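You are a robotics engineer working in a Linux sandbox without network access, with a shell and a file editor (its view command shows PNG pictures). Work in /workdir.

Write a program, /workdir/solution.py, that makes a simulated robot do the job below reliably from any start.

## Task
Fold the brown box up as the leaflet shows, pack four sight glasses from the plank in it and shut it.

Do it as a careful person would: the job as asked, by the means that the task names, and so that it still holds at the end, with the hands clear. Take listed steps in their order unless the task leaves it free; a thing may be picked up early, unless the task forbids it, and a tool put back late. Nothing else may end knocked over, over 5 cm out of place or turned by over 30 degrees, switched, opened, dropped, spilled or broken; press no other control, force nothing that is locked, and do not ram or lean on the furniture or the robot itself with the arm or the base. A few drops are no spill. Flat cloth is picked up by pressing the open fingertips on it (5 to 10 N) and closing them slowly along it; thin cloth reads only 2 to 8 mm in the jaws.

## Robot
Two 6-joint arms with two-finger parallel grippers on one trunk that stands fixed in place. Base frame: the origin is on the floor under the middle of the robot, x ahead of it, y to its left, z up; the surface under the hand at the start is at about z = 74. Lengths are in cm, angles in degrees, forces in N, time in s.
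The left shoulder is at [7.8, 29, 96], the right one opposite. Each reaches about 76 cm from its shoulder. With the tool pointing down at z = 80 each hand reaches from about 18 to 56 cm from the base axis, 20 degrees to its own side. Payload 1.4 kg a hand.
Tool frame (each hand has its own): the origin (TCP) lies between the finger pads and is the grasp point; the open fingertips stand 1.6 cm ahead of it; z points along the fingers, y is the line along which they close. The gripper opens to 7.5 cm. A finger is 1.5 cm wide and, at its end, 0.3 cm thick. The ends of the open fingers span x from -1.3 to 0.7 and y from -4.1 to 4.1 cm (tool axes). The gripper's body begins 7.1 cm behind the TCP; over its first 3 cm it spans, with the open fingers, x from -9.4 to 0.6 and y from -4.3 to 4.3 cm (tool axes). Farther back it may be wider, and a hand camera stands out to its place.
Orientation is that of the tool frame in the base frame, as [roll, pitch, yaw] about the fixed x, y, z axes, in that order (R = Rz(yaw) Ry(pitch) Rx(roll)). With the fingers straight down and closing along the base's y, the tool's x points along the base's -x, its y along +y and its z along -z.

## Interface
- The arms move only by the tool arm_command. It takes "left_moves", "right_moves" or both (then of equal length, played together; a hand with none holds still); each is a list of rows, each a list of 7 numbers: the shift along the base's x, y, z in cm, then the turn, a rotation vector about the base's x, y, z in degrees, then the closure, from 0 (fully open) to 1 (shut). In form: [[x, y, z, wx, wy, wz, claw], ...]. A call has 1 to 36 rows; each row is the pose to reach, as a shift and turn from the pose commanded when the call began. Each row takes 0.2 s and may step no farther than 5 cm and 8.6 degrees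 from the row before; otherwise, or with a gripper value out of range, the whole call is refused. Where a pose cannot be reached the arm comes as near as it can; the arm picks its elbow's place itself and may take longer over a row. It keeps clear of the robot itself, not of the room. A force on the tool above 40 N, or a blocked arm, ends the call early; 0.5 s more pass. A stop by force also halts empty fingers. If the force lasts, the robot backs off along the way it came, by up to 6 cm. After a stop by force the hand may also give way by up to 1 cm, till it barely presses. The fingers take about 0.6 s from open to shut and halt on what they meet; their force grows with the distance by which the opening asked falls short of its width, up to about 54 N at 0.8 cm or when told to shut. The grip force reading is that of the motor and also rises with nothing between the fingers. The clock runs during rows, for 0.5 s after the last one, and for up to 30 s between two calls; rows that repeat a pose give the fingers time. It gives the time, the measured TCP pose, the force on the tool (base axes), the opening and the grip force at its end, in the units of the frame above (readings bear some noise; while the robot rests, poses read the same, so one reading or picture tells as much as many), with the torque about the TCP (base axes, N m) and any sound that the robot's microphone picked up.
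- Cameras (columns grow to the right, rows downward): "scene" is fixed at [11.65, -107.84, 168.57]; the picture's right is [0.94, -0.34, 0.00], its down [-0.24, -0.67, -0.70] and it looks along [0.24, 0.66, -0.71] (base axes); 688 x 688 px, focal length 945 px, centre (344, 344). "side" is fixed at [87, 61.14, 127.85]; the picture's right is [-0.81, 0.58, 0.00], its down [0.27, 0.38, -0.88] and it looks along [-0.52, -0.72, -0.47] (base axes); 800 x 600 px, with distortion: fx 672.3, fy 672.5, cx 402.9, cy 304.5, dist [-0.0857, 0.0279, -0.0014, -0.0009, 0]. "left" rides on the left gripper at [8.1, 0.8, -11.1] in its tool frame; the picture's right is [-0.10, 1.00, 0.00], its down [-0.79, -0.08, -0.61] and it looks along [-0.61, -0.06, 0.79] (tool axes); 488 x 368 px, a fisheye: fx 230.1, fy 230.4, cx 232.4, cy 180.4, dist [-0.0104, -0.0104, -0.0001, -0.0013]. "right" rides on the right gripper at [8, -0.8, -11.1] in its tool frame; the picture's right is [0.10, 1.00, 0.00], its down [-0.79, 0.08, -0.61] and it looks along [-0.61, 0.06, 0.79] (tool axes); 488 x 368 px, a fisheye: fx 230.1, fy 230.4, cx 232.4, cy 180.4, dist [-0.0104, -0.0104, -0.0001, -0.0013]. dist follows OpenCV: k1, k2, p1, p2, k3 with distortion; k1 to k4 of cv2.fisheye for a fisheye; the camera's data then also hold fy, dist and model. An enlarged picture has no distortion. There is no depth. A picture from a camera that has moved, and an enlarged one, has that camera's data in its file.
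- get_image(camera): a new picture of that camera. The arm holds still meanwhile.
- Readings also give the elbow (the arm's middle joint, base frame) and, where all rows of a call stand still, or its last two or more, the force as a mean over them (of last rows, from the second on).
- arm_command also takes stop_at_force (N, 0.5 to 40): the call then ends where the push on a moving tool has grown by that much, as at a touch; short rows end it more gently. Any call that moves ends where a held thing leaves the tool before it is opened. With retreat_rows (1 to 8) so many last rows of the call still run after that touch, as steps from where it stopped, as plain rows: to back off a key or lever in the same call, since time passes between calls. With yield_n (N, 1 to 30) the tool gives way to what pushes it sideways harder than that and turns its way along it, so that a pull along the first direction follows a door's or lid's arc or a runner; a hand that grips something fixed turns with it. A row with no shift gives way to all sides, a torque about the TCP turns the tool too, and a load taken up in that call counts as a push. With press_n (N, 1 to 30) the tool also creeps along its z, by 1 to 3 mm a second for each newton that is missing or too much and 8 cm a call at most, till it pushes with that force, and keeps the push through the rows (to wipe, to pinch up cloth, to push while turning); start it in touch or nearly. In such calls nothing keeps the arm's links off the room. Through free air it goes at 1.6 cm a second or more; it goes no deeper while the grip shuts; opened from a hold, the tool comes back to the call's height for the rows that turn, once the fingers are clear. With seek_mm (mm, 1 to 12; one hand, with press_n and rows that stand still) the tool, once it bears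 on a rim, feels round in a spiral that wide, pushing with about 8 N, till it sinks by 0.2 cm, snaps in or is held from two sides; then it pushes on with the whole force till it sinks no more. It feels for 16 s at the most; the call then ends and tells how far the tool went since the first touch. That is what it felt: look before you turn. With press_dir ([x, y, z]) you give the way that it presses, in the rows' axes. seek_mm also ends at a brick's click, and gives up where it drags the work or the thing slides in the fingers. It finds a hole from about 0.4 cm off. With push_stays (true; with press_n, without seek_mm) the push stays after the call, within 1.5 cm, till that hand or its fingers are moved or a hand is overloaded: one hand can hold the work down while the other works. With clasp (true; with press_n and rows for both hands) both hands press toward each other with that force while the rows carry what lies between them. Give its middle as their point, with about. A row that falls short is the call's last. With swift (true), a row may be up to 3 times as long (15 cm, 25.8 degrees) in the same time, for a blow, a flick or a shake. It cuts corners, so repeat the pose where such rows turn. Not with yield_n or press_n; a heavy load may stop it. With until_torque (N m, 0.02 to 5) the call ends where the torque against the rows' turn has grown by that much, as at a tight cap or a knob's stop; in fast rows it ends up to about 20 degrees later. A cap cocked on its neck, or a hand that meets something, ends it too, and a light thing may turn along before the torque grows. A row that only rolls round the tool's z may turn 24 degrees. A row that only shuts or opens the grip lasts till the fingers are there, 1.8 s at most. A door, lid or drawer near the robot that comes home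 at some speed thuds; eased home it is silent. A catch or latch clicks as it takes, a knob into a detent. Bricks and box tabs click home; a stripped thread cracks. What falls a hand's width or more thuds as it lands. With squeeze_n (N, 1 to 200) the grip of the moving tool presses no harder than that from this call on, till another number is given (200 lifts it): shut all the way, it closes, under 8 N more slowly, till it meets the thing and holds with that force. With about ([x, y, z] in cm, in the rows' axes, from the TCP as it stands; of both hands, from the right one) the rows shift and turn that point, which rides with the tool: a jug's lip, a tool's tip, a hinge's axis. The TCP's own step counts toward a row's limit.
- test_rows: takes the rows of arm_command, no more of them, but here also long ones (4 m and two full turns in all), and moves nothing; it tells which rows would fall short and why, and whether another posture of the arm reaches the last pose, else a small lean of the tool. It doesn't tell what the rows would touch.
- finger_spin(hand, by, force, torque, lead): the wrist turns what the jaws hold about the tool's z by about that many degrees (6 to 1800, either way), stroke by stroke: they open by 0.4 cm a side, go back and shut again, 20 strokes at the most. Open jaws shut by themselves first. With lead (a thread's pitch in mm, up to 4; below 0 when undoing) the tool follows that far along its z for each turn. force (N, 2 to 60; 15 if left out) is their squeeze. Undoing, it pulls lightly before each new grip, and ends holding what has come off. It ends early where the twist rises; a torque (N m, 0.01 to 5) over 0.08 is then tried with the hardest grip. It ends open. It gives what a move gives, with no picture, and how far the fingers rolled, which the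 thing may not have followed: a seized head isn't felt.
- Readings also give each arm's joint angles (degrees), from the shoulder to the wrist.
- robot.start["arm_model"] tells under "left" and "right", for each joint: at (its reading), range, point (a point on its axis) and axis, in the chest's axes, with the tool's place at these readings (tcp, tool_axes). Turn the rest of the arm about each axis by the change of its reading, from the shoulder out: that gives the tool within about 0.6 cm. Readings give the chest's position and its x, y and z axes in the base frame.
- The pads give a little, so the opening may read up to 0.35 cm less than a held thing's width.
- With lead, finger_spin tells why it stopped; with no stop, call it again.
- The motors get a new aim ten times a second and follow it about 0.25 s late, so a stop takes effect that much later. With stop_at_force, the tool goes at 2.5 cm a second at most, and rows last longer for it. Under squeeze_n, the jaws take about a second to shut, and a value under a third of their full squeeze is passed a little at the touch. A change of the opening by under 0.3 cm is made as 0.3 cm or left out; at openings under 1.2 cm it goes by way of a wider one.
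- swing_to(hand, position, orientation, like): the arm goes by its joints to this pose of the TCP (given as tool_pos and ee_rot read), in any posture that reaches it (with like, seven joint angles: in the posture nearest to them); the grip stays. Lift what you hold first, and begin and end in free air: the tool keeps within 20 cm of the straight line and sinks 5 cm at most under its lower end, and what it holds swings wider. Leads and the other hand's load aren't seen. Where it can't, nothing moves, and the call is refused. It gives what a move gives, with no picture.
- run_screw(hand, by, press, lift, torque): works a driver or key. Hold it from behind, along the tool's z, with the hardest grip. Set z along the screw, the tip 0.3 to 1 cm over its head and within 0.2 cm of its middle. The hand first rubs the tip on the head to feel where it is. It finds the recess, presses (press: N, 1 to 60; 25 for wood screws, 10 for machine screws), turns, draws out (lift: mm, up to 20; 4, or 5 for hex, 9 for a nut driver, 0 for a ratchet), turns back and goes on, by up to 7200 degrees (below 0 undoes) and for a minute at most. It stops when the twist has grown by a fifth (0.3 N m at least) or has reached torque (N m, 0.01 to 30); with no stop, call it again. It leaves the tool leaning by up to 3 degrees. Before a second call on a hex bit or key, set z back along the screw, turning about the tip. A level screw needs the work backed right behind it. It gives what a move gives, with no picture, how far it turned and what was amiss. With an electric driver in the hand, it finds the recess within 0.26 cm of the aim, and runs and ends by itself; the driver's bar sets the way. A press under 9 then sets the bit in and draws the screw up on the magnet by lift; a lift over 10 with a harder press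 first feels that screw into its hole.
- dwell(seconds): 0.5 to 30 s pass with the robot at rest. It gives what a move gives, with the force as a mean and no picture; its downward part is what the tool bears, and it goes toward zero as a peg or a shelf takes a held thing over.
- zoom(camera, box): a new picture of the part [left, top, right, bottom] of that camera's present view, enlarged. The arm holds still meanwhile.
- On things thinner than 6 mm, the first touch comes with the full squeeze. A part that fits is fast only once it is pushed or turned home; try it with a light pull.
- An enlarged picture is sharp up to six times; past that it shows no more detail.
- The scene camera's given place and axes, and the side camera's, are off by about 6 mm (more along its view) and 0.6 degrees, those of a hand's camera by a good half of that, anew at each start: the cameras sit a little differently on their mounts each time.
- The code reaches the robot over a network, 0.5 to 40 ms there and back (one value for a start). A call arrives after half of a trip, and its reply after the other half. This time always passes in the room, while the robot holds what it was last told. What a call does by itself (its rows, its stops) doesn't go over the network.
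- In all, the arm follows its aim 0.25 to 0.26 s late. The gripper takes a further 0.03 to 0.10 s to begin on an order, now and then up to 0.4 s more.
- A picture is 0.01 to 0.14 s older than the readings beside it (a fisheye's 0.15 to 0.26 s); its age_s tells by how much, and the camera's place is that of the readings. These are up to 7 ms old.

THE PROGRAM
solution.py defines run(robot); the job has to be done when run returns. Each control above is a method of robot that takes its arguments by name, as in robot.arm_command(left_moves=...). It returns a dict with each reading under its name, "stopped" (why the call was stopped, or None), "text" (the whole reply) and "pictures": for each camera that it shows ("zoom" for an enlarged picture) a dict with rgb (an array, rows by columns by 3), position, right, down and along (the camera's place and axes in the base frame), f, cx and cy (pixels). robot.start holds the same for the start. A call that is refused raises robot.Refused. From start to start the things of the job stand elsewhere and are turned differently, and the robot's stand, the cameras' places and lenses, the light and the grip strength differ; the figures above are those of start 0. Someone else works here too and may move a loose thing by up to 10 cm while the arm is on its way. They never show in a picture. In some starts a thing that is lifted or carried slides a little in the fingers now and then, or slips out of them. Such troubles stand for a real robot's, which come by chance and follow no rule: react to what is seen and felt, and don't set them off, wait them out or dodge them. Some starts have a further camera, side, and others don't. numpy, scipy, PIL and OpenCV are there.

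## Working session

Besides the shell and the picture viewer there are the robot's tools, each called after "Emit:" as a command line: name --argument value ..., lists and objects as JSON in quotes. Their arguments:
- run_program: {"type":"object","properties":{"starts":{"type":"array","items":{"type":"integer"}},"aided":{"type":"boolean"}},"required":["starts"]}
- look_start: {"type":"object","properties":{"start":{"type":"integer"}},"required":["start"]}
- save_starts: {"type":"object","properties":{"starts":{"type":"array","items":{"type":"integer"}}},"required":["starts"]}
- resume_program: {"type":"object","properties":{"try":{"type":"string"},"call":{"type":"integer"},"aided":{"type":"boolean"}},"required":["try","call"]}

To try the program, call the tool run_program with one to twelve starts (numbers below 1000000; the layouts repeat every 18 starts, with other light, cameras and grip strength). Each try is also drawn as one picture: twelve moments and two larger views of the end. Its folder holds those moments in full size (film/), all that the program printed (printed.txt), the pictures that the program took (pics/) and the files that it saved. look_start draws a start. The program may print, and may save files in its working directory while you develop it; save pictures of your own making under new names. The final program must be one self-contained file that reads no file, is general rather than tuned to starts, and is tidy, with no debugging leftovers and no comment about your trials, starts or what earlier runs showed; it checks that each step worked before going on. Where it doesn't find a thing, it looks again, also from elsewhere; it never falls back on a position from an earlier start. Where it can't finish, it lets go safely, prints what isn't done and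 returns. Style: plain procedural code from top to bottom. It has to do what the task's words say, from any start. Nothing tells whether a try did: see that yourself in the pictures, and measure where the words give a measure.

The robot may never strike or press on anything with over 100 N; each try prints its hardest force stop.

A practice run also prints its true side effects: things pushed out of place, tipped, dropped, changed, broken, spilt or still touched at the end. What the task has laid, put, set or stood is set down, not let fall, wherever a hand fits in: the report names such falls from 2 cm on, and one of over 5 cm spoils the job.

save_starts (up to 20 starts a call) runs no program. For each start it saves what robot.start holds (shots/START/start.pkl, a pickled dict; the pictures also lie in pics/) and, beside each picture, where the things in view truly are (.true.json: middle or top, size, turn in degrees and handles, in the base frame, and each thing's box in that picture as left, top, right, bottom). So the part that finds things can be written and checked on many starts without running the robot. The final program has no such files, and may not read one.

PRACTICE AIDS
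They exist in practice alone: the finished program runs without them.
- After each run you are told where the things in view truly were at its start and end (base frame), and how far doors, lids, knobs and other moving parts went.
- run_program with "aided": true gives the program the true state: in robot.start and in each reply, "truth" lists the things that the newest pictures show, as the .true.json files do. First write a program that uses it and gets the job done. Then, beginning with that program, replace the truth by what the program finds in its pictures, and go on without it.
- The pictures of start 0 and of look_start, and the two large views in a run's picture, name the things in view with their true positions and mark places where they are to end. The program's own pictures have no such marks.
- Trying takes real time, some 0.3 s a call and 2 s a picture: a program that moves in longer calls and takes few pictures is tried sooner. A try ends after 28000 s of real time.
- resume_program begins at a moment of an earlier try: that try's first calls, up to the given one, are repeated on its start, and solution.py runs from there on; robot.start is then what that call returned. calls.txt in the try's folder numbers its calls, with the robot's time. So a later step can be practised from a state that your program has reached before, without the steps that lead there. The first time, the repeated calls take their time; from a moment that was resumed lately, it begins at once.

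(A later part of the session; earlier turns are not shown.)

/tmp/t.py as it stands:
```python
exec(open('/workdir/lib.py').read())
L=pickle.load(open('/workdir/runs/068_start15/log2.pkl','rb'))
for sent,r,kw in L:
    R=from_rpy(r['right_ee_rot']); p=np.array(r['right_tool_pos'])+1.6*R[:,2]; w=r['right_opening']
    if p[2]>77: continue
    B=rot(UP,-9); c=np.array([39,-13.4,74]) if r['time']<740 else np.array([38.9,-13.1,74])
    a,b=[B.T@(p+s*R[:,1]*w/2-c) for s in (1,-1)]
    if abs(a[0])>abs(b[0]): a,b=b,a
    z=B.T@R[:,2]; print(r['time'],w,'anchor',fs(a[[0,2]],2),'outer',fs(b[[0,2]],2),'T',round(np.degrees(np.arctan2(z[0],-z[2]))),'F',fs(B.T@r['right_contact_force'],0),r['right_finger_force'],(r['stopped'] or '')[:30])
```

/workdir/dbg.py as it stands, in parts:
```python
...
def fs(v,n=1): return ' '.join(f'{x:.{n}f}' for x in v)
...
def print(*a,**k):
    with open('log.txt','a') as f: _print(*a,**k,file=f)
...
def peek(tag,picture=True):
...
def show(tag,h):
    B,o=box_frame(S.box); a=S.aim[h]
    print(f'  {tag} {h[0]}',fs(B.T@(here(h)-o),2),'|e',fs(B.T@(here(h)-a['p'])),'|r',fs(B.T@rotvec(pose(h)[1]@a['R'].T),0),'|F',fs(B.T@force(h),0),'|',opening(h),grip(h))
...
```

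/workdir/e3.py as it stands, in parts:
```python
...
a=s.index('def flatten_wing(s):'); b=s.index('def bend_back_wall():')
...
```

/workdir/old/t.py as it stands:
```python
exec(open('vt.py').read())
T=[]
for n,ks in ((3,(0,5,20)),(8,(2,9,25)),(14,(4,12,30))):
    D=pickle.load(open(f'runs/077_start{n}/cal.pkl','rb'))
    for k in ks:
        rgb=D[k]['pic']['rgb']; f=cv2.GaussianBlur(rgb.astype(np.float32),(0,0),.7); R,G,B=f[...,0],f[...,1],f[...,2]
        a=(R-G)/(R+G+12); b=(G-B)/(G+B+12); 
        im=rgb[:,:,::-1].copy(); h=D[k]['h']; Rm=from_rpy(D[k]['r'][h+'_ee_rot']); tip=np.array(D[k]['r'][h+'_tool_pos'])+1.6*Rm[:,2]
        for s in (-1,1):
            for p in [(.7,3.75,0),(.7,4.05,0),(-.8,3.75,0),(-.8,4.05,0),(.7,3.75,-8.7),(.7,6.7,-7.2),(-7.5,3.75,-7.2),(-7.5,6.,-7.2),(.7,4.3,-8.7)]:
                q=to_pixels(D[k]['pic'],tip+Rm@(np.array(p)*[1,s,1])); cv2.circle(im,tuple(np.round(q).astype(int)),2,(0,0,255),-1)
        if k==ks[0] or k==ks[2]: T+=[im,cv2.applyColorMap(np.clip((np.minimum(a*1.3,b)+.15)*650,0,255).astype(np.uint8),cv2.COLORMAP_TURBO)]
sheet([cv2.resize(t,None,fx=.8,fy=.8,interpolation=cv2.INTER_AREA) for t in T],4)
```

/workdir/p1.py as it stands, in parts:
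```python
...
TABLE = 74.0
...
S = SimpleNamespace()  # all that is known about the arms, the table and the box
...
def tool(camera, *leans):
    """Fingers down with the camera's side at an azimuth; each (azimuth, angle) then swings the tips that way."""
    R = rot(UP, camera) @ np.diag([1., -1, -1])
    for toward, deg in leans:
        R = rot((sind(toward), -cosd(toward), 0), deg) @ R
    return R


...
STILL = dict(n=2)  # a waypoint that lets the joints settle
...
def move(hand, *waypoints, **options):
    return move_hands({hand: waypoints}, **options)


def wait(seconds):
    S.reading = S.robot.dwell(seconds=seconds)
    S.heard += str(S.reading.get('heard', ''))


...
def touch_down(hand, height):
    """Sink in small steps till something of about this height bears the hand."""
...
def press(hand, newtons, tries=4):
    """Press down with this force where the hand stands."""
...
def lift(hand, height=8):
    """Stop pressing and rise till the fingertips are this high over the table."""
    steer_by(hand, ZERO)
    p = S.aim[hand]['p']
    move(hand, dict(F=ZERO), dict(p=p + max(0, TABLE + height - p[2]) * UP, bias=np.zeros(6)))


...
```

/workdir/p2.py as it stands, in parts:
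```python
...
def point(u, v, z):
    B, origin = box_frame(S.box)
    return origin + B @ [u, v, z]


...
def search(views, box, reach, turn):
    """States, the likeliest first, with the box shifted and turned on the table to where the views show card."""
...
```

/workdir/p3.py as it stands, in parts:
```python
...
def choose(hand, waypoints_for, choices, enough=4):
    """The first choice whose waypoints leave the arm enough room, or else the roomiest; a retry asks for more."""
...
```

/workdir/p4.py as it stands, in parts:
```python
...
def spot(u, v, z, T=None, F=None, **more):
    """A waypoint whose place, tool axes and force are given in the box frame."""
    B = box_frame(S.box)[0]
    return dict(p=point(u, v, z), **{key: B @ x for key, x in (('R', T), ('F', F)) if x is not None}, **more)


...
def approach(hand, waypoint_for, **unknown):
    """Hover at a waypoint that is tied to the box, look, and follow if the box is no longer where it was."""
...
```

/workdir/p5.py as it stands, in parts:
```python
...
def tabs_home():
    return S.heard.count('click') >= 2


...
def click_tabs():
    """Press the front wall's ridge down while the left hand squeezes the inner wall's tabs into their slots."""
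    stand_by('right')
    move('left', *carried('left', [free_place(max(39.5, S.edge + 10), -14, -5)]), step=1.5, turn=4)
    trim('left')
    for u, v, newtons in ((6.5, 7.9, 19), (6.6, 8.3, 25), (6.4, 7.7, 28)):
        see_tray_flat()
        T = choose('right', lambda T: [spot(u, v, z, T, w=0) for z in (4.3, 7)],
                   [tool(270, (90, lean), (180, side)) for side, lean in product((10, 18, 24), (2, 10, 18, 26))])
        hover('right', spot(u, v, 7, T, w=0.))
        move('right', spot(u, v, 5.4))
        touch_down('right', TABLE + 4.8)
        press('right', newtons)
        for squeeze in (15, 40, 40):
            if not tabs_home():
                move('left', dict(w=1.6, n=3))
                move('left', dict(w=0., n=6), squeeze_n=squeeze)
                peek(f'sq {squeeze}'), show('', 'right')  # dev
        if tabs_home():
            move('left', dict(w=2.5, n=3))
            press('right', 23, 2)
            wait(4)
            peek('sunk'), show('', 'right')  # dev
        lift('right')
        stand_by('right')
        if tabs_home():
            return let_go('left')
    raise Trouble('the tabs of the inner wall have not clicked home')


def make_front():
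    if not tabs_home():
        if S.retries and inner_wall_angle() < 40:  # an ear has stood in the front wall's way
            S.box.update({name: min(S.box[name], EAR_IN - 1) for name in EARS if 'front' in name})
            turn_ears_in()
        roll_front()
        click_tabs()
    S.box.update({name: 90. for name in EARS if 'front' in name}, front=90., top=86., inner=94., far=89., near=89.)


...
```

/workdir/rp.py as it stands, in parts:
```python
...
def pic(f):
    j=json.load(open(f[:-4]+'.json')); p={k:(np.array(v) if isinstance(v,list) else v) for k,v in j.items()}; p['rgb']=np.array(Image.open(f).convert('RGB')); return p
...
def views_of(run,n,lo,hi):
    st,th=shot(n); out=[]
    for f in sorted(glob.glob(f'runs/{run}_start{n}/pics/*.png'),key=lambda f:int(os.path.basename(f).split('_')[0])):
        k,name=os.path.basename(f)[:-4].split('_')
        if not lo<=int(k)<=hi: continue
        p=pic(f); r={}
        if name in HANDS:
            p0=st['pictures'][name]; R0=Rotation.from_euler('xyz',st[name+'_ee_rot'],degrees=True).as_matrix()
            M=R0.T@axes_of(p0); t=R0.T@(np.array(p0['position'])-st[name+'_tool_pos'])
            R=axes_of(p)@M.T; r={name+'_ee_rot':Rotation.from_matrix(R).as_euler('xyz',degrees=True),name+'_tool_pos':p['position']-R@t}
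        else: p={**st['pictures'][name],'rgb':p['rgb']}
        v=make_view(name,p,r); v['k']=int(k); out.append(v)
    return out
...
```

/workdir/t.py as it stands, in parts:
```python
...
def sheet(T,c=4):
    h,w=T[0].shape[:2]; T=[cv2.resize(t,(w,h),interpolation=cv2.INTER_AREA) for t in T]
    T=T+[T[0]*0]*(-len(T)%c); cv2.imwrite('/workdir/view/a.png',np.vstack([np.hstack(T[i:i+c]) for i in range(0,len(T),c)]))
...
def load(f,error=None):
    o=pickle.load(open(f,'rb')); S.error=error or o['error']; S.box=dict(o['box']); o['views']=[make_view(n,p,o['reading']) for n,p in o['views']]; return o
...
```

```bash
cd /workdir; ls runs/108_start112/film | tr '\n' ' '; python - <<'E'
import cv2,numpy as np,glob
T=[]
for n in (100,108,110,112,113,115,117,119,121,122,123,125):
    f=sorted(glob.glob(f'runs/108_start{n}/pics/*_left.png'),key=lambda f:int(f.split('/')[-1].split('_')[0]))[-1]
    im=cv2.imread(f)[:250,70:420].copy(); cv2.putText(im,str(n),(3,242),0,.6,(0,255,255),2); T.append(cv2.resize(im,None,fx=1.3,fy=1.3))
cv2.imwrite('view/a.png',np.vstack([np.hstack(T[i:i+4]) for i in range(0,12,4)]))
E
for d in runs/10[345]_start*; do echo "$d $(grep -A12 '== see click_tabs' $d/log.txt | grep -E '== (sq|sunk)|heard' | sed -E 's/#[0-9]+ t[0-9]+ box [^)]*\)//; s/click_tabs.*//; s/make_front.*//; s/<module>.*//' | tr '\n' ' ' | tr -s ' ' | cut -c1-230)"; done
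```

```text
00_0s.png 01_54s.png 02_109s.png 03_184s.png 04_288s.png 05_456s.png 06_736s.png 07_905s.png 08_1116s.png 09_1297s.png 10_1471s.png 11_1784s.png runs/103_start36 == sq 15 #548 t780 box 40.6 -13.4 -6 tilt 1 == sq 40 #551 t783 box 40.6 -13.4 -6 tilt 1 == sq 40 
runs/103_start38 == sq 15 top 74 in 107 heard click, click succeeds:1774 == sq 40 top 85 in 95 == sunk top 91 in 90 
runs/103_start40  heard click, click succeeds:1774 == sq 15 top 89 in 92 == sunk 
runs/103_start41 == sq 15 F 92 fr 45 == sq 40 == sq 40 == sq 15 F 92 Ffe 96 == sq 40 == sq 40 == sq 15 F 92 == sq 40 == sq 40 == sq 15 top 81 in 33 == sq 40 == sq 40 == sq 15 F 92 Ffe 88 fr 42 == sq 40 == sq 40 
runs/103_start42 
runs/103_start43  heard click, click succeeds:1774 == sq 15 top 89 in 91 == sunk fr 91 in 89 
runs/103_start45  heard click, click succeeds:1774 == sq 15 top 89 in 91 == sunk 
runs/103_start46  heard click, click succeeds:1774 == sq 15 top 85 in 96 == sunk top 90 in 89 
runs/103_start47 == sq 15 #694 t910 box 37.5 -13.9 -5 tilt 1 top 75 in 106 heard click, click succeeds:1774 == sq 40 top 86 in 95 == sunk top 92 in 89 
runs/103_start48  heard click, click succeeds:1774 == sq 15 top 90 in 91 == sunk 
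runs/103_start49 == sq 15 Ffe 90 top 72 in 108 heard click, click succeeds:1774 == sq 40 top 80 in 100 == sunk in 97 
runs/103_start50  heard click, click succeeds:1774 == sq 15 top 89 in 92 == sunk top 92 in 89 
runs/104_start54  heard click, click succeeds:1798 == sq 15 top 83 in 97 == sunk top 92 in 88 
runs/104_start56 == sq 15 top 70 in 110 heard click, click succeeds:1798 == sq 40 top 81 in 100 == sunk top 90 in 91 
runs/104_start57 
runs/104_start59  heard click, click succeeds:1798 == sq 15 Ffe 90 top 91 in 89 == sunk 
runs/104_start60  heard click, click succeeds:1798 == sq 15 top 88 in 93 == sunk top 93 in 88 
runs/104_start61  heard click, click succeeds:1798 == sq 15 top 90 in 90 == sunk top 95 in 86 
runs/104_start62  heard click, click succeeds:1798 == sq 15 top 90 in 91 == sunk 
runs/104_start65 == sq 15 #652 t832 box 37.4 -13.6 -8 tilt 1 top 72 in 108 heard click, click succeeds:1798 == sq 40 top 85 in 96 == sunk top 92 in 88 
runs/104_start67 
runs/104_start68  heard click, click succeeds:1798 == sq 15 top 90 in 91 == sunk 
runs/104_start70  heard click, click succeeds:1798 == sq 15 top 91 in 90 == sunk 
runs/104_start71  heard click, click succeeds:1798 == sq 15 top 88 in 93 == sunk top 91 in 89 
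runs/105_start57  heard click, click succeeds:1827 == sq 15 top 90 in 90 == sunk 
runs/105_start59  heard click, click succeeds:1827 == sq 15 top 88 in 93 == sunk 
runs/105_start67  heard click, click succeeds:1827 == sq 15 top 90 in 91 == sunk in 88 
runs/105_start72  heard click, click succeeds:1827 == sq 15 N 89 top 89 in 92 == sunk in 89 
runs/105_start73  heard click, click succeeds:1827 == sq 15 F 89 top 88 in 92 == sunk in 89 
runs/105_start74  heard click, click succeeds:1827 == sq 15 N 89 top 84 in 96 == sunk top 89 in 90 
runs/105_start76 == sq 15 F 88 N 88 top 73 in 107 heard click, click succeeds:1827 == sq 40 top 80 in 100 == sunk 
runs/105_start79  heard click, click succeeds:1827 == sq 15 top 88 in 93 == sunk in 89 
runs/105_start81 == sq 15 F 89 top 76 in 105 heard click, click succeeds:1827 == sq 40 top 83 in 97 == sunk #746 t961 box 38.3 -13.6 -5 tilt 2 
runs/105_start83  heard click, click succeeds:1827 == sq 15 top 81 in 100 == sunk 
runs/105_start85  heard click, click succeeds:1827 == sq 15 top 90 in 91 == sunk top 94 in 86 
runs/105_start89  heard click, click succeeds:1827 == sq 15 top 87 in 94 == sunk top 90 in 90 
```

View /workdir/view/a.png

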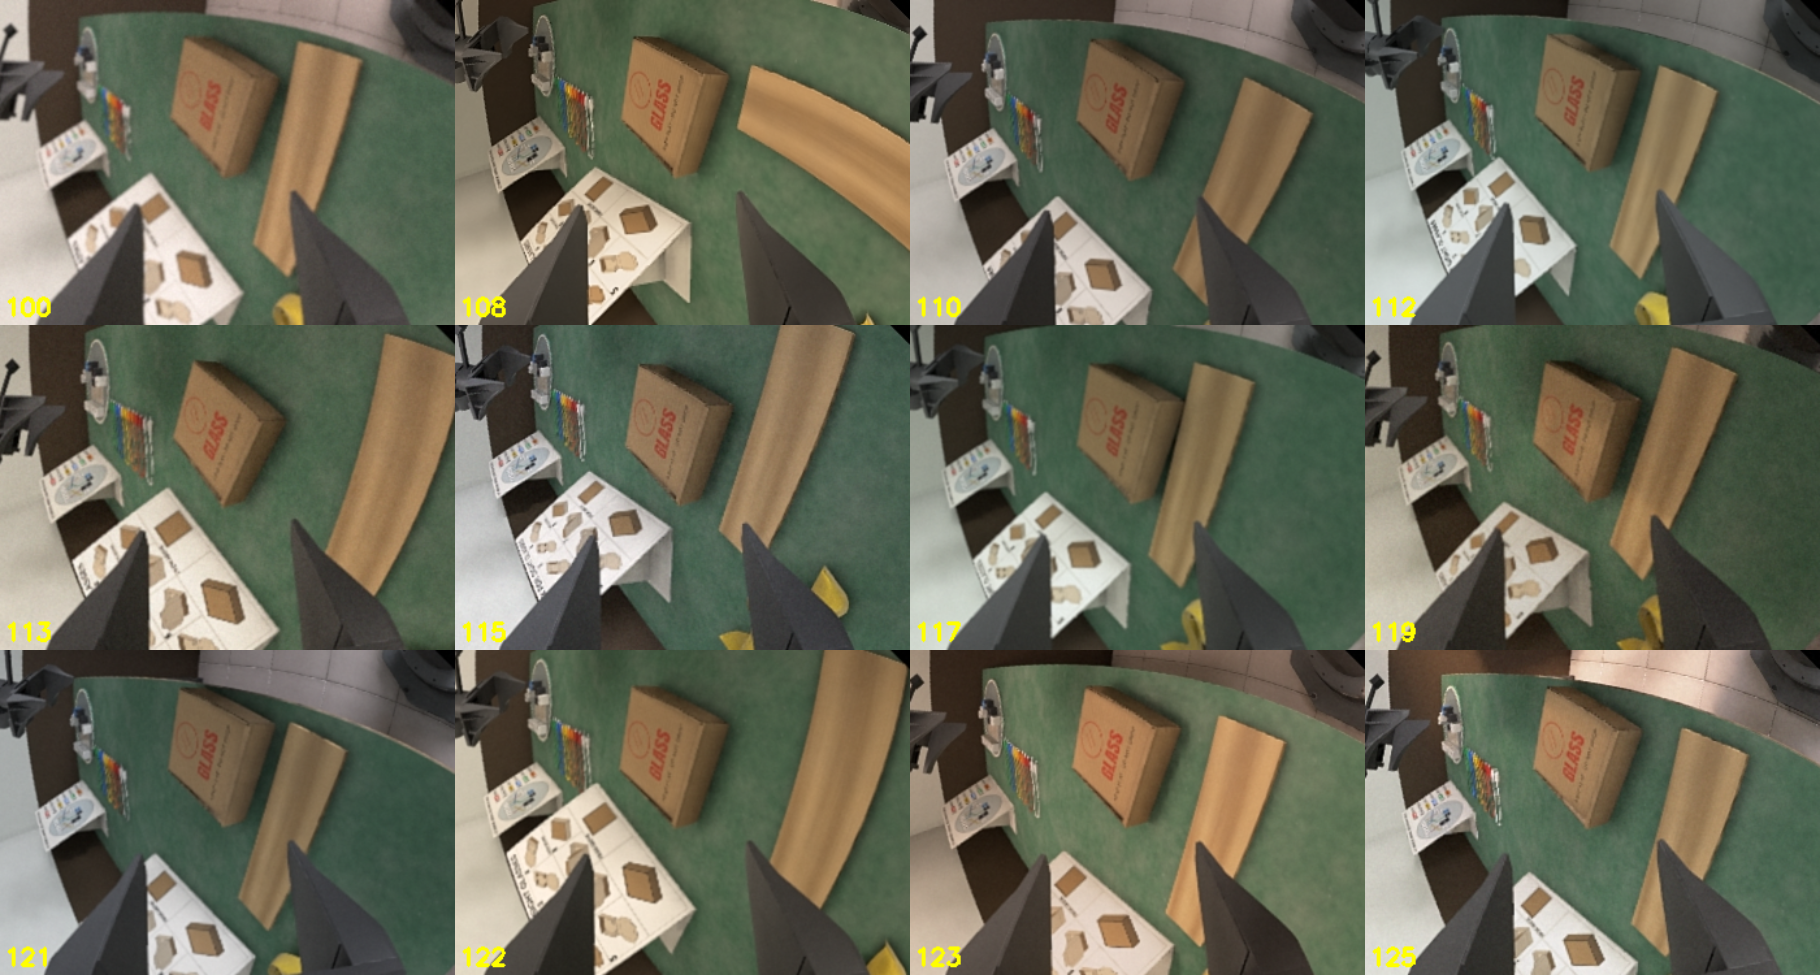

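```bash
cd /workdir && for d in runs/10[345]_start*; do python - $d <<'E'
import sys,re
L=open(sys.argv[1]+'/log.txt').read().splitlines()
i=[k for k,l in enumerate(L) if l.startswith('== sunk')]
if i:
    i=i[0]; top=None
    for l in L[:i+1]:
        m=re.search(r' top (\d+)',l)
        if m: top=m[1]
    see=[l for l in L[:i] if 'see click_tabs' in l][-1]
    print(sys.argv[1][5:],'top',top,'|',L[i+1].strip()[:75],'|',re.search(r'\(e [^)]*\)|tilt \d+',see)[0])
E
done | sort -k3 -n
```

```text
103_start49 top 80 | r 6.35 7.45 4.25 |e -0.1 -0.1 -0.2 |r -1 0 0 |F -0 -0 18 | 0.0 35.2 | tilt 2
105_start76 top 80 | r 6.52 7.85 4.51 |e -0.0 -0.1 -0.1 |r 1 1 -0 |F 0 -1 22 | 0.0 43.6 | tilt 1
105_start83 top 81 | r 6.28 8.08 4.48 |e -0.2 0.1 -0.1 |r 1 0 0 |F 2 -0 22 | 0.0 40.9 | tilt 1
105_start81 top 83 | r 5.24 5.42 0.35 |e -1.0 -0.6 -1.0 |r -3 1 0 |F -0 2 20 | 0.0 43.2 | tilt 1
105_start59 top 88 | r 6.50 7.58 3.67 |e -0.1 -0.1 -0.1 |r -0 -0 0 |F 1 0 22 | 0.0 35.6 | tilt 2
105_start73 top 88 | r 6.42 8.00 3.99 |e -0.1 -0.1 -0.0 |r -0 1 0 |F 0 -1 22 | 0.0 40.4 | (e 0.19 1.20 -0.1)
105_start79 top 88 | r 6.88 8.07 4.55 |e -0.2 -0.1 -0.1 |r -0 1 -0 |F 2 0 19 | 0.0 41.0 | tilt 1
103_start40 top 89 | r 6.25 7.98 4.56 |e -0.0 -0.2 -0.1 |r -0 0 -0 |F 0 0 22 | 0.0 39.8 | (e -0.25 0.46 -1.0)
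103_start43 top 89 | r 6.81 7.74 4.28 |e -0.0 0.0 -0.0 |r -1 -0 -0 |F -1 -1 24 | 0.0 38.8 | (e 0.32 0.59 0.3)
103_start45 top 89 | r 6.42 7.76 4.38 |e 0.1 -0.1 -0.1 |r -1 -0 0 |F 1 1 22 | 0.0 44.0 | tilt 1
105_start72 top 89 | r 6.71 7.82 4.40 |e 0.1 -0.1 -0.1 |r -0 -0 -0 |F -0 1 22 | 0.0 39.2 | (e -0.14 0.21 -0.4)
105_start74 top 89 | r 6.86 7.92 4.18 |e -0.1 -0.0 -0.1 |r 0 0 1 |F -0 0 20 | 0.0 38.7 | tilt 1
103_start46 top 90 | r 6.47 7.91 4.09 |e 0.0 -0.0 -0.1 |r 0 0 0 |F -1 -1 20 | 0.0 36.4 | (e -0.62 0.22 0.1)
103_start48 top 90 | r 6.56 8.10 4.23 |e 0.1 0.0 -0.1 |r 0 -1 0 |F 1 2 23 | 0.0 38.8 | tilt 1
104_start56 top 90 | r 6.15 7.48 4.20 |e -0.0 -0.2 -0.1 |r -0 -0 0 |F 2 1 23 | 0.0 39.3 | tilt 1
104_start62 top 90 | r 6.68 8.18 4.15 |e 0.1 0.0 -0.0 |r -0 -0 1 |F 0 1 23 | 0.0 37.7 | tilt 1
104_start68 top 90 | r 6.60 7.79 4.37 |e 0.0 0.0 -0.1 |r 0 1 -0 |F -0 -0 21 | 0.0 42.3 | (e -0.79 -0.23 0.2)
105_start57 top 90 | r 6.80 7.93 4.35 |e 0.0 -0.1 -0.1 |r -0 -0 -0 |F -0 0 22 | 0.0 43.2 | (e -0.08 0.48 0.3)
105_start67 top 90 | r 6.72 7.74 4.36 |e -0.1 -0.0 -0.1 |r -1 -0 0 |F 0 2 22 | 0.0 43.0 | tilt 1
105_start89 top 90 | r 6.54 7.82 4.37 |e -0.0 0.0 -0.1 |r -0 -1 0 |F -0 -0 21 | 0.0 39.5 | (e -0.20 0.02 0.1)
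103_start38 top 91 | r 6.58 7.84 4.23 |e 0.1 -0.0 -0.0 |r -0 -0 -0 |F -0 0 22 | 0.0 35.1 | tilt 1
104_start59 top 91 | r 6.59 8.07 4.01 |e -0.0 0.1 -0.1 |r 0 -0 0 |F -2 -3 20 | 0.0 38.5 | (e -1.28 -0.16 -0.3)
104_start70 top 91 | r 5.89 7.57 4.48 |e 0.2 -0.0 -0.2 |r -1 -1 -0 |F -1 1 15 | 0.0 40.5 | tilt 1
104_start71 top 91 | r 6.40 7.88 4.33 |e -0.1 -0.1 -0.1 |r -1 -0 -0 |F 2 1 22 | 0.0 41.5 | tilt 1
103_start47 top 92 | r 6.59 7.48 3.81 |e 0.1 -0.0 -0.0 |r -0 -1 0 |F 1 1 24 | 0.0 44.5 | tilt 1
103_start50 top 92 | r 6.87 7.80 4.35 |e 0.0 -0.1 -0.1 |r -0 -0 -0 |F -0 1 21 | 0.0 32.5 | tilt 1
104_start54 top 92 | r 6.43 7.58 4.24 |e 0.0 0.1 -0.0 |r -0 -0 -0 |F 0 -0 25 | 0.0 39.5 | (e -0.08 0.31 0.0)
104_start65 top 92 | r 6.45 8.01 3.98 |e -0.1 0.1 -0.1 |r 1 -0 0 |F 1 -2 24 | 0.0 40.7 | tilt 2
104_start60 top 93 | r 6.42 8.14 4.31 |e -0.2 0.2 -0.1 |r 1 1 0 |F 2 -0 22 | 0.0 44.3 | tilt 1
105_start85 top 94 | r 6.54 7.75 3.97 |e 0.1 -0.0 -0.0 |r 0 -0 -0 |F -0 -0 26 | 0.0 40.4 | tilt 2
104_start61 top 95 | r 6.52 7.79 4.27 |e -0.0 0.0 -0.1 |r 1 0 -0 |F 0 -1 23 | 0.0 39.5 | (e 0.52 -0.09 0.1)
```

```bash
cd /workdir && cat > z28.py <<'E'
exec(open('rp.py').read())
import re
T=[]
for d in '103_start49 105_start76 105_start83 105_start81 105_start57 105_start72 104_start61 105_start85'.split():
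    log=open(f'runs/{d}/log.txt').read(); k=int(re.search(r'== sunk #(\d+)',log)[1])
    f=glob.glob(f'runs/{d}/pics/{k:03d}_*.png')[0]; p=pic(f)
    o=pickle.load(open(max(g for g in glob.glob(f'runs/{d}/look*.pkl') if int(g[-8:-4])<=k),'rb')); t=o['true']
    S.box=dict(o['box'],x=t['x'],y=t['y'],psi=t['psi']); P=point(6.5,8.3,4.5)
    c=((P-p['position'])@np.c_[p['right'],p['down'],p['along']]); x,y=int(p['cx']+p['f']*c[0]/c[2]),int(p['cy']+p['f']*c[1]/c[2])
    im=cv2.resize(p['rgb'][y-45:y+45,x-55:x+55,::-1],None,fx=4.2,fy=4.2,interpolation=cv2.INTER_CUBIC); im=np.uint8(255*(im/255)**.6)
    cv2.putText(im,d+f[-10:-4],(3,14),0,.5,(0,255,255),1); T.append(im)
sheet(T,4)
E
python z28.py
```

```text
Traceback (most recent call last):
  File "/workdir/z28.py", line 6, in <module>
    f=glob.glob(f'runs/{d}/pics/{k:03d}_*.png')[0]; p=pic(f)
      ~~~~~~~~~~~~~~~~~~~~~~~~~~~~~~~~~~~~~~~~~^^^
IndexError: list index out of range
```

View /workdir/view/a.png

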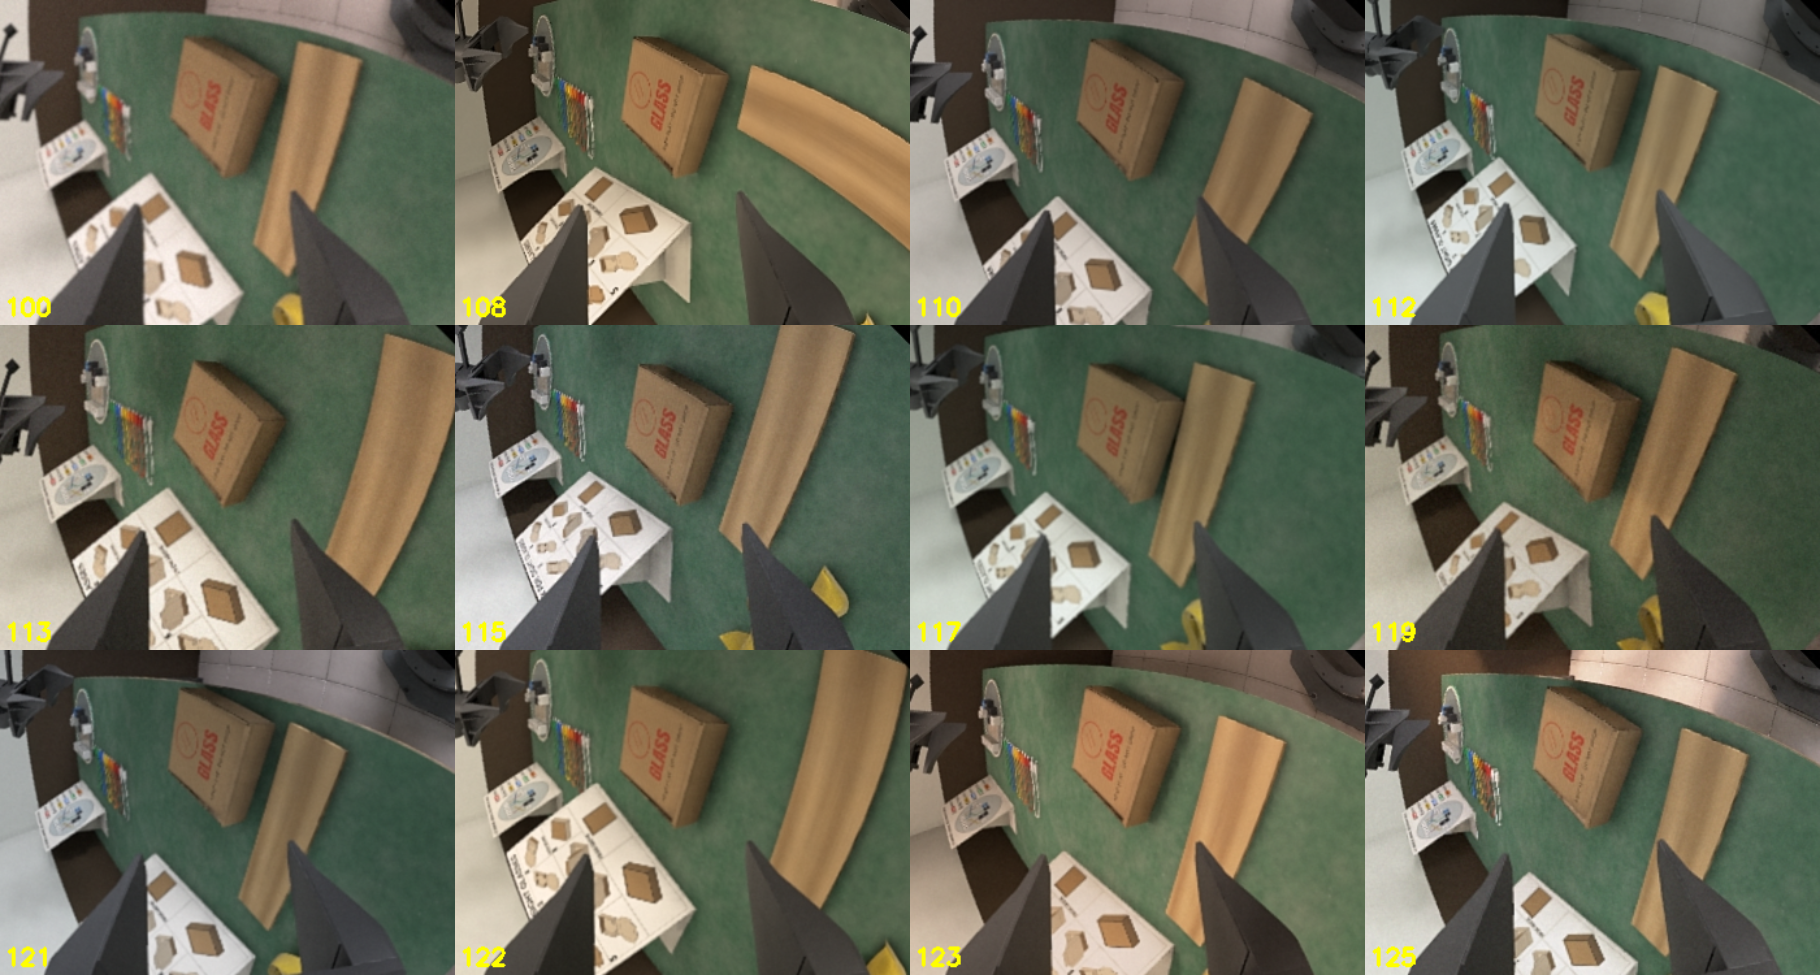

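```bash
cd /workdir && sed -i "s|f=glob.glob(f'runs/{d}/pics/{k:03d}_\*.png')\[0\]|f=min((g for g in glob.glob(f'runs/{d}/pics/*_s*.png')),key=lambda g:abs(int(os.path.basename(g).split('_')[0])-k)); print(k,f)|" z28.py && python z28.py
```

```text
611 runs/103_start49/pics/611_side.png
805 runs/105_start76/pics/811_side.png
753 runs/105_start83/pics/764_side.png
746 runs/105_start81/pics/747_side.png
640 runs/105_start57/pics/651_side.png
639 runs/105_start72/pics/648_side.png
586 runs/104_start61/pics/599_side.png
592 runs/105_start85/pics/602_side.png
```

View /workdir/view/a.png

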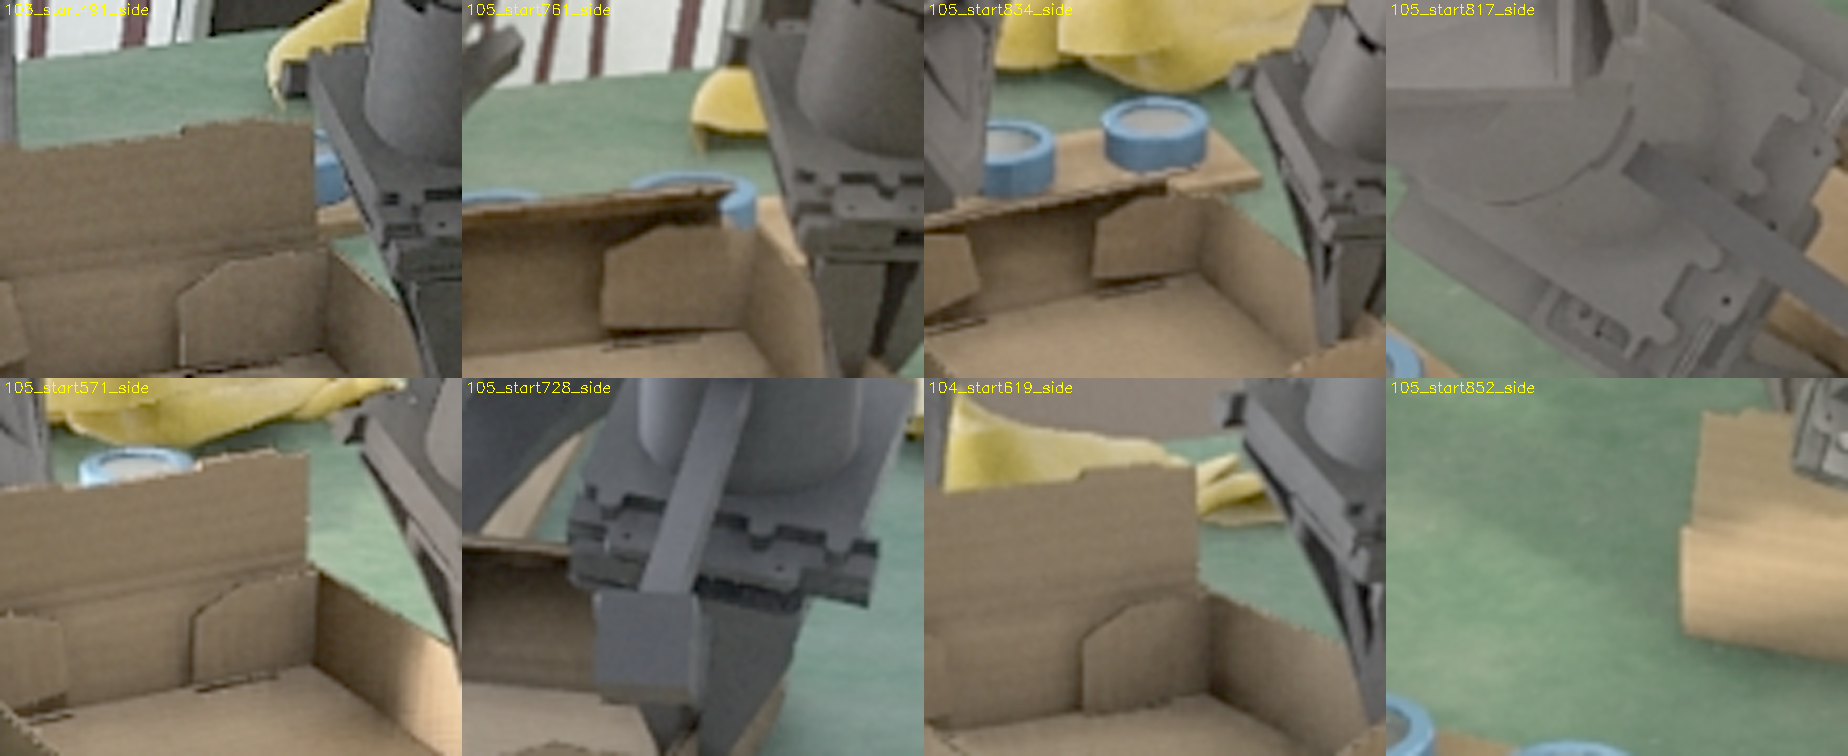

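```bash
cd /workdir && python - <<'E'
s=open('z28.py').read()
i=s.index("    f=min("); j=s.index("; p=pic(f)")
s=s[:i]+"""    calls=[int(l.split()[0]) for l in open(f'runs/{d}/trace.txt') if l.split()[1]=='get_image']
    P=sorted((g for g in glob.glob(f'runs/{d}/pics/*.png') if '/000_' not in g),key=lambda g:int(os.path.basename(g).split('_')[0])); f=P[calls.index(k)]; print(k,f,len(calls),len(P))"""+s[j:]
open('z28.py','w').write(s)
E
python z28.py
```

```text
611 runs/103_start49/pics/662_side.png 194 194
805 runs/105_start76/pics/858_side.png 200 200
753 runs/105_start83/pics/809_side.png 205 205
746 runs/105_start81/pics/801_side.png 191 191
640 runs/105_start57/pics/691_side.png 167 167
639 runs/105_start72/pics/693_side.png 182 182
586 runs/104_start61/pics/636_side.png 157 157
592 runs/105_start85/pics/644_side.png 157 157
```

View /workdir/view/a.png

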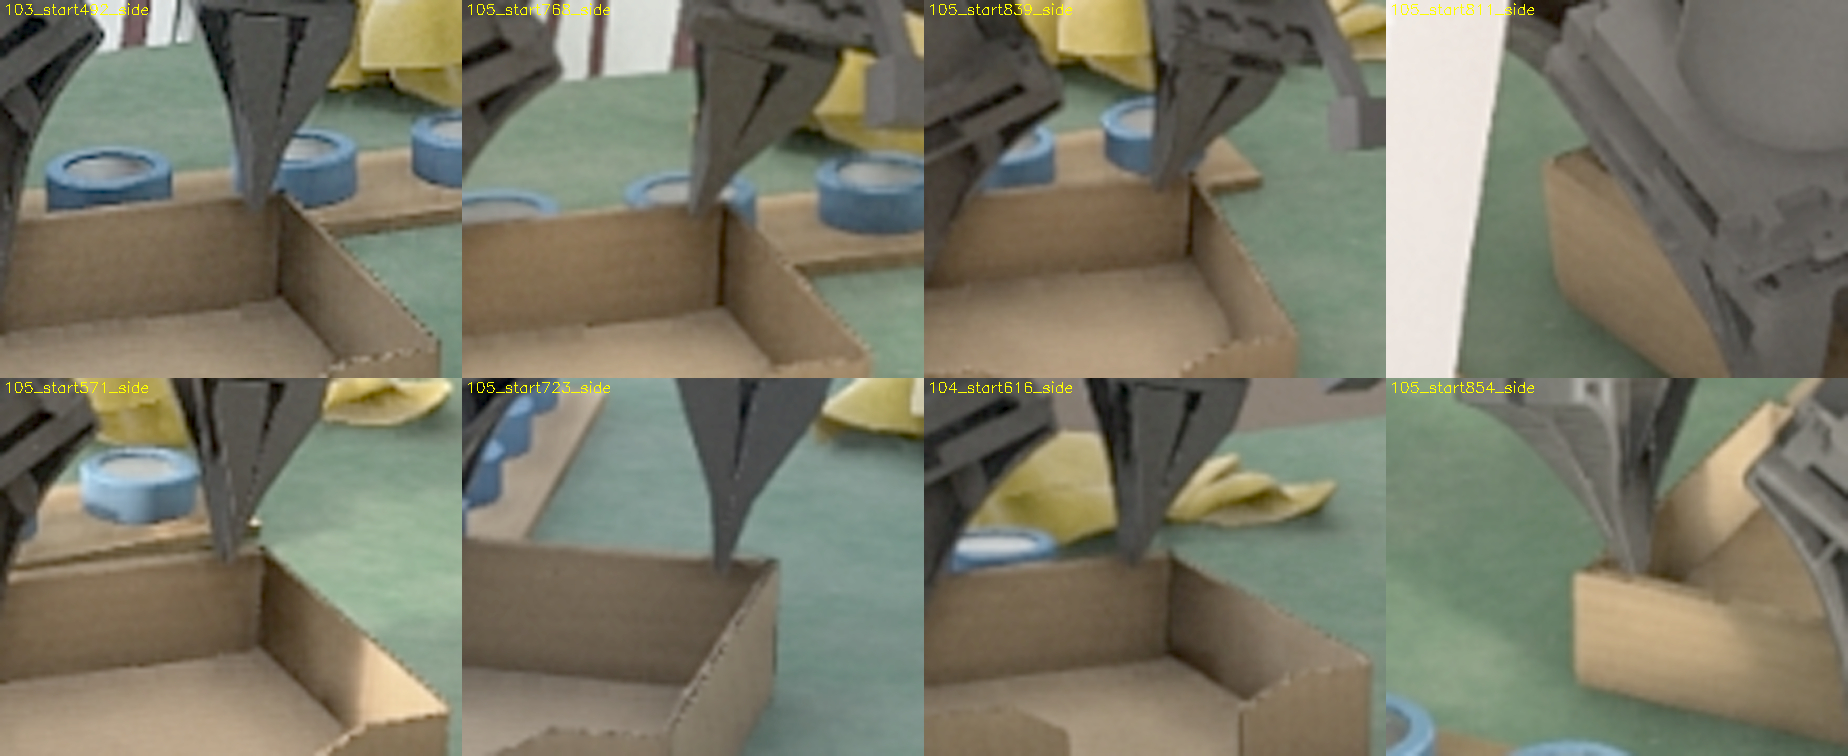

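```bash
cd /workdir && for d in 103_start49 105_start76 105_start83 105_start81 105_start57 105_start72 105_start73 105_start79 104_start61; do python - runs/$d <<'E'
import sys,re,glob,pickle,os
d=sys.argv[1]; log=open(d+'/log.txt').read(); k=int(re.search(r'== sunk #(\d+)',log)[1]); o=[]
ev=[]
for l in log.splitlines():
    m=re.match(r'== (.*?) #(\d+)',l)
    if m and int(m[2])>=k-12:
        t=re.search(r' top (\d+)',l)
        if t: ev.append((int(m[2]),m[1][:14]+':'+t[1]))
last=None
for f in sorted(glob.glob(d+'/look*.pkl')):
    n=int(f[-8:-4])
    if n>k:
        x=pickle.load(open(f,'rb')); t=x['true'].get('top')
        if t is not None and (last is None or abs(t-last)>1.2): ev.append((n,'L-'+x['where'].split()[-3].split(':')[0][:10]+f':{t:.0f}')); last=t
print(d[5:],*[e for _,e in sorted(ev)])
E
done
```

```text
103_start49 sq 15:72 sq 40:80 L-see:82 L-see:78 see approach:1:78 see take_stock:78 stock:78 see approach:1:78 L-see:75 see take_stock:75 stock:75 see survey_gla:75 see set_glass::75 see survey_gla:75 see set_glass::75 see survey_gla:75 see set_glass::75 see survey_gla:75 see set_glass::75 see survey_gla:75 see approach:1:75 see shut_lid:1:75 see take_stock:75 stock:75 see approach:1:75 see shut_lid:1:75 see take_stock:75 stock:75 see approach:1:75 see shut_lid:1:75 see take_stock:75 stock:75 see approach:1:75 see shut_lid:1:75
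105_start76 sq 15:73 sq 40:80 L-see:79 see approach:1:79 see crease_fla:79 L-see:78 see crease_fla:78 see crease_fla:78 L-see:76 see take_stock:76 stock:76 see approach:1:76 L-see:73 see take_stock:73 stock:73 see glasses_in:73 see set_glass::73 see glasses_in:73 see set_glass::73 see glasses_in:73 see set_glass::73 see glasses_in:73 see set_glass::73 see glasses_in:73 see approach:1:73 see shut_lid:1:72
105_start83 sq 15:81 L-see:81 L-see:80 see crease_fla:80 L-see:78 see take_stock:78 stock:78 see take_stock:78 stock:78 see approach:1:78 see crease_fla:78 L-see:76 see take_stock:76 stock:76 see take_stock:76 stock:76 see approach:1:76 see crease_fla:76 see crease_fla:75 L-see:73 see take_stock:73 stock:73 see take_stock:73 stock:73 see approach:1:73 see crease_fla:73 see take_stock:72 stock:72
105_start81 sq 15:76 sq 40:83 L-see:82 L-see:81 see take_stock:81 see shut_lid:1:80
105_start57 sq 15:90 L-see:89 L-see:87 see approach:1:87 L-see:86
105_start72 sq 15:89 L-see:90 L-see:89 L-see:87
105_start73 sq 15:88 L-see:90 L-see:88 L-see:86 L55:86 L68:83 L-see:81 see shut_lid:1:81 see take_stock:81 stock:81 see approach:1:81 see shut_lid:1:81
105_start79 sq 15:88 L-see:90 see crease_fla:91 L-see:88 L-see:87 see take_stock:87 L-see:85 L40:84
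104_start61 sq 15:90 sunk:95 L-see:93 see approach:1:93 see crease_fla:94 see crease_fla:93 see crease_fla:93 L-see:92 L-see:90 see take_stock:90
```

```bash
cd /workdir && cp p5.py old/p5_v17.py && python - <<'E'
s=open('p5.py').read()
a='''        if tabs_home():
            move('left', dict(w=2.5, n=3))
            press('right', 23, 2)
            wait(4)
            peek('sunk'), show('', 'right')  # dev
'''
assert a in s
a='''def make_front():
'''
b='''def sink_tabs():
    """Lay the backs of the shut fingers aslant on the ridge's inner edge and press the tabs fully into their slots."""
    T = choose('left', lambda T: [spot(0, 6.8, z, T, w=0.) for z in (3.5, 8)],
               [tool(180, (0, side), (270, lean)) for lean in (54, 48) for side in (0, 12, 24)])
    approach('left', lambda: spot(0, 6.8, 8, T, w=0.))
    move('left', spot(0, 6.8, 5.2), STILL, step=1.5)
    touch_down('left', TABLE + 4.3)
    print(fs(T[:, 2], 2)), show('touch', 'left')  # dev
    press('left', 20, 1)
    wait(3)
    peek('sunk', False), peek('sunk'), show('', 'left')  # dev
    lift('left')
    peek('lifted')  # dev


def make_front():
'''
s=s.replace(a,b)
open('p5.py','w').write(s)
E
ls runs/105_start76/cp* runs/105_start83/cp* runs/103_start49/cp* runs/105_start57/cp* | grep front; cat all.sh
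./mk.py -r 105_start76@$(ls runs/105_start76 | grep 'cp.*make_front' | cut -c3-6 | sed 's/^0*//') -r 105_start83@$(ls runs/105_start83 | grep 'cp.*make_front' | cut -c3-6 | sed 's/^0*//') -r 103_start49@$(ls runs/103_start49 | grep 'cp.*make_front' | cut -c3-6 | sed 's/^0*//') 'sink_tabs()' 'wait(20); peek("later")'
```

```text
runs/103_start49/cp0616_make_front.pkl
runs/105_start57/cp0645_make_front.pkl
runs/105_start76/cp0809_make_front.pkl
runs/105_start83/cp0757_make_front.pkl
#!/bin/bash
# all.sh [-r RUN@CALL] [first step number] [last]
cd /workdir; pre=(); while [[ $1 == -* ]]; do pre+=("$1" "$2"); shift 2; done
./mk.py "${pre[@]}" $(seq ${1:-0} ${2:-7})
runs/105_start76/cp0809_make_front.pkl 1069.4
runs/105_start83/cp0757_make_front.pkl 1032.6
runs/103_start49/cp0616_make_front.pkl 818.5
```

Emit:
resume_program --try "105_start76" --call 809 --aided true

```text
start 76: the program ran to its end; ended at 1114 s after 27 calls; force stops 4, the hardest at 40 N; side effects: none; picture: runs/109_start76/film.png
truly, at the start (base frame, cm): brown box middle [43.4, -29.4, 74.1], turned -161.0 degrees; sight glass middle [48.7, -0.7, 75.8], turned 79.0 degrees; brown box inside top [43.4, -29.6, 74.3], turned -161.0 degrees; sight glass middle [32.7, -0.4, 75.8], turned -1.0 degrees; sight glass middle [40.7, -0.6, 75.8], turned 39.0 degrees; sight glass middle [56.7, -0.9, 75.8], turned 119.0 degrees; brown box right side middle [33.6, -32.8, 74.1], turned to 0.0 degrees (shut 90.0, open 0.0); brown box right front ear middle [30.0, -22.4, 74.1], turned to -0.0 degrees (shut 90.0, open 0.0); brown box front wall middle [39.8, -19.2, 74.1], turned to -0.0 degrees (shut 90.0, open 0.0); brown box wall top middle [39.0, -16.8, 74.1], turned to -0.0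 degrees (shut 90.0, open 0.0); brown box right back ear middle [37.2, -42.9, 74.1], turned to 0.0 degrees (shut 90.0, open 0.0); brown box inner wall middle [38.2, -14.5, 74.1], turned to 0.0 degrees (shut 90.0, open 0.0); brown box back wall middle [46.9, -39.6, 74.1], turned to -0.0 degrees (shut 90.0, open 0.0); brown box left side middle [53.1, -26.0, 74.1], turned to 0.0 degrees (shut 90.0, open 0.0); brown box left front ear middle [49.4, -15.6, 74.1], turned to -0.0 degrees (shut 90.0, open 0.0); brown box right lid wing middle [41.6, -52.7, 74.1], turned to 0.0 degrees (shut 90.0, open 0.0)
truly, at the end (base frame, cm): brown box middle [39.6, -15.8, 74.1], turned 178.0 degrees; sight glass middle [48.7, -0.7, 75.8], turned 79.0 degrees; brown box inside top [39.6, -15.9, 74.3], turned 178.0 degrees; sight glass middle [32.7, -0.4, 75.8], turned -1.0 degrees; sight glass middle [40.7, -0.5, 75.8], turned 39.0 degrees; sight glass middle [56.7, -0.9, 75.8], turned 119.0 degrees; brown box wall top middle [39.8, -7.4, 78.5], turned to 79.2 degrees (shut 90.0, open 0.0); brown box inner wall middle [39.8, -7.8, 76.5], turned to 99.7 degrees (shut 90.0, open 0.0); brown box front wall middle [39.8, -7.1, 76.3], turned to 89.4 degrees (shut 90.0, open 0.0); brown box left front ear middle [45.3, -7.6, 76.4], turned to 89.5 degrees (shut 90.0, open 0.0); plank middle [44.7, -0.6, 74.4], turned -91.0 degrees; brown box right side middle [31.4, -15.5, 76.3], turned to 88.7 degrees (shut 90.0, open 0.0); brown box left side middle [47.8, -16.0, 76.3], turned to 88.7 degrees (shut 90.0, open 0.0); brown box right back ear middle [33.6, -24.0, 76.3], turned to 88.3 degrees (shut 90.0, open 0.0); brown box left back ear middle [45.1, -24.4, 76.3], turned to 86.2 degrees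 (shut 90.0, open 0.0); brown box back wall middle [39.3, -26.6, 74.2], turned to 2.3 degrees (shut 90.0, open 0.0)
truly, parts that move: brown box right side turns from 90 (shut) to 0 (open) degrees: 0 at the start, 0 to 139.4 on the way, 88.7 at the end; brown box right front ear turns from 90 (shut) to 0 (open) degrees: -0 at the start, -8.3 to 165.8 on the way, 89.5 at the end; brown box front wall turns from 90 (shut) to 0 (open) degrees: -0 at the start, -0.2 to 91.1 on the way, 89.4 at the end; brown box wall top turns from 90 (shut) to 0 (open) degrees: -0 at the start, -0.3 to 80.7 on the way, 79.2 at the end; brown box right back ear turns from 90 (shut) to 0 (open) degrees: 0 at the start, -8.4 to 168.7 on the way, 88.3 at the end; brown box inner wall turns from 90 (shut) to 0 (open) degrees: 0 at the start, 0 to 132.1 on the way, 99.7 at the end; brown box back wall turns from 90 (shut) to 0 (open) degrees: -0 at the start, -1.7 to 17.6 on the way, 2.3 at the end; brown box left side turns from 90 (shut) to 0 (open) degrees: 0 at the start, 0 to 138.1 on the way, 88.7 at the end
```

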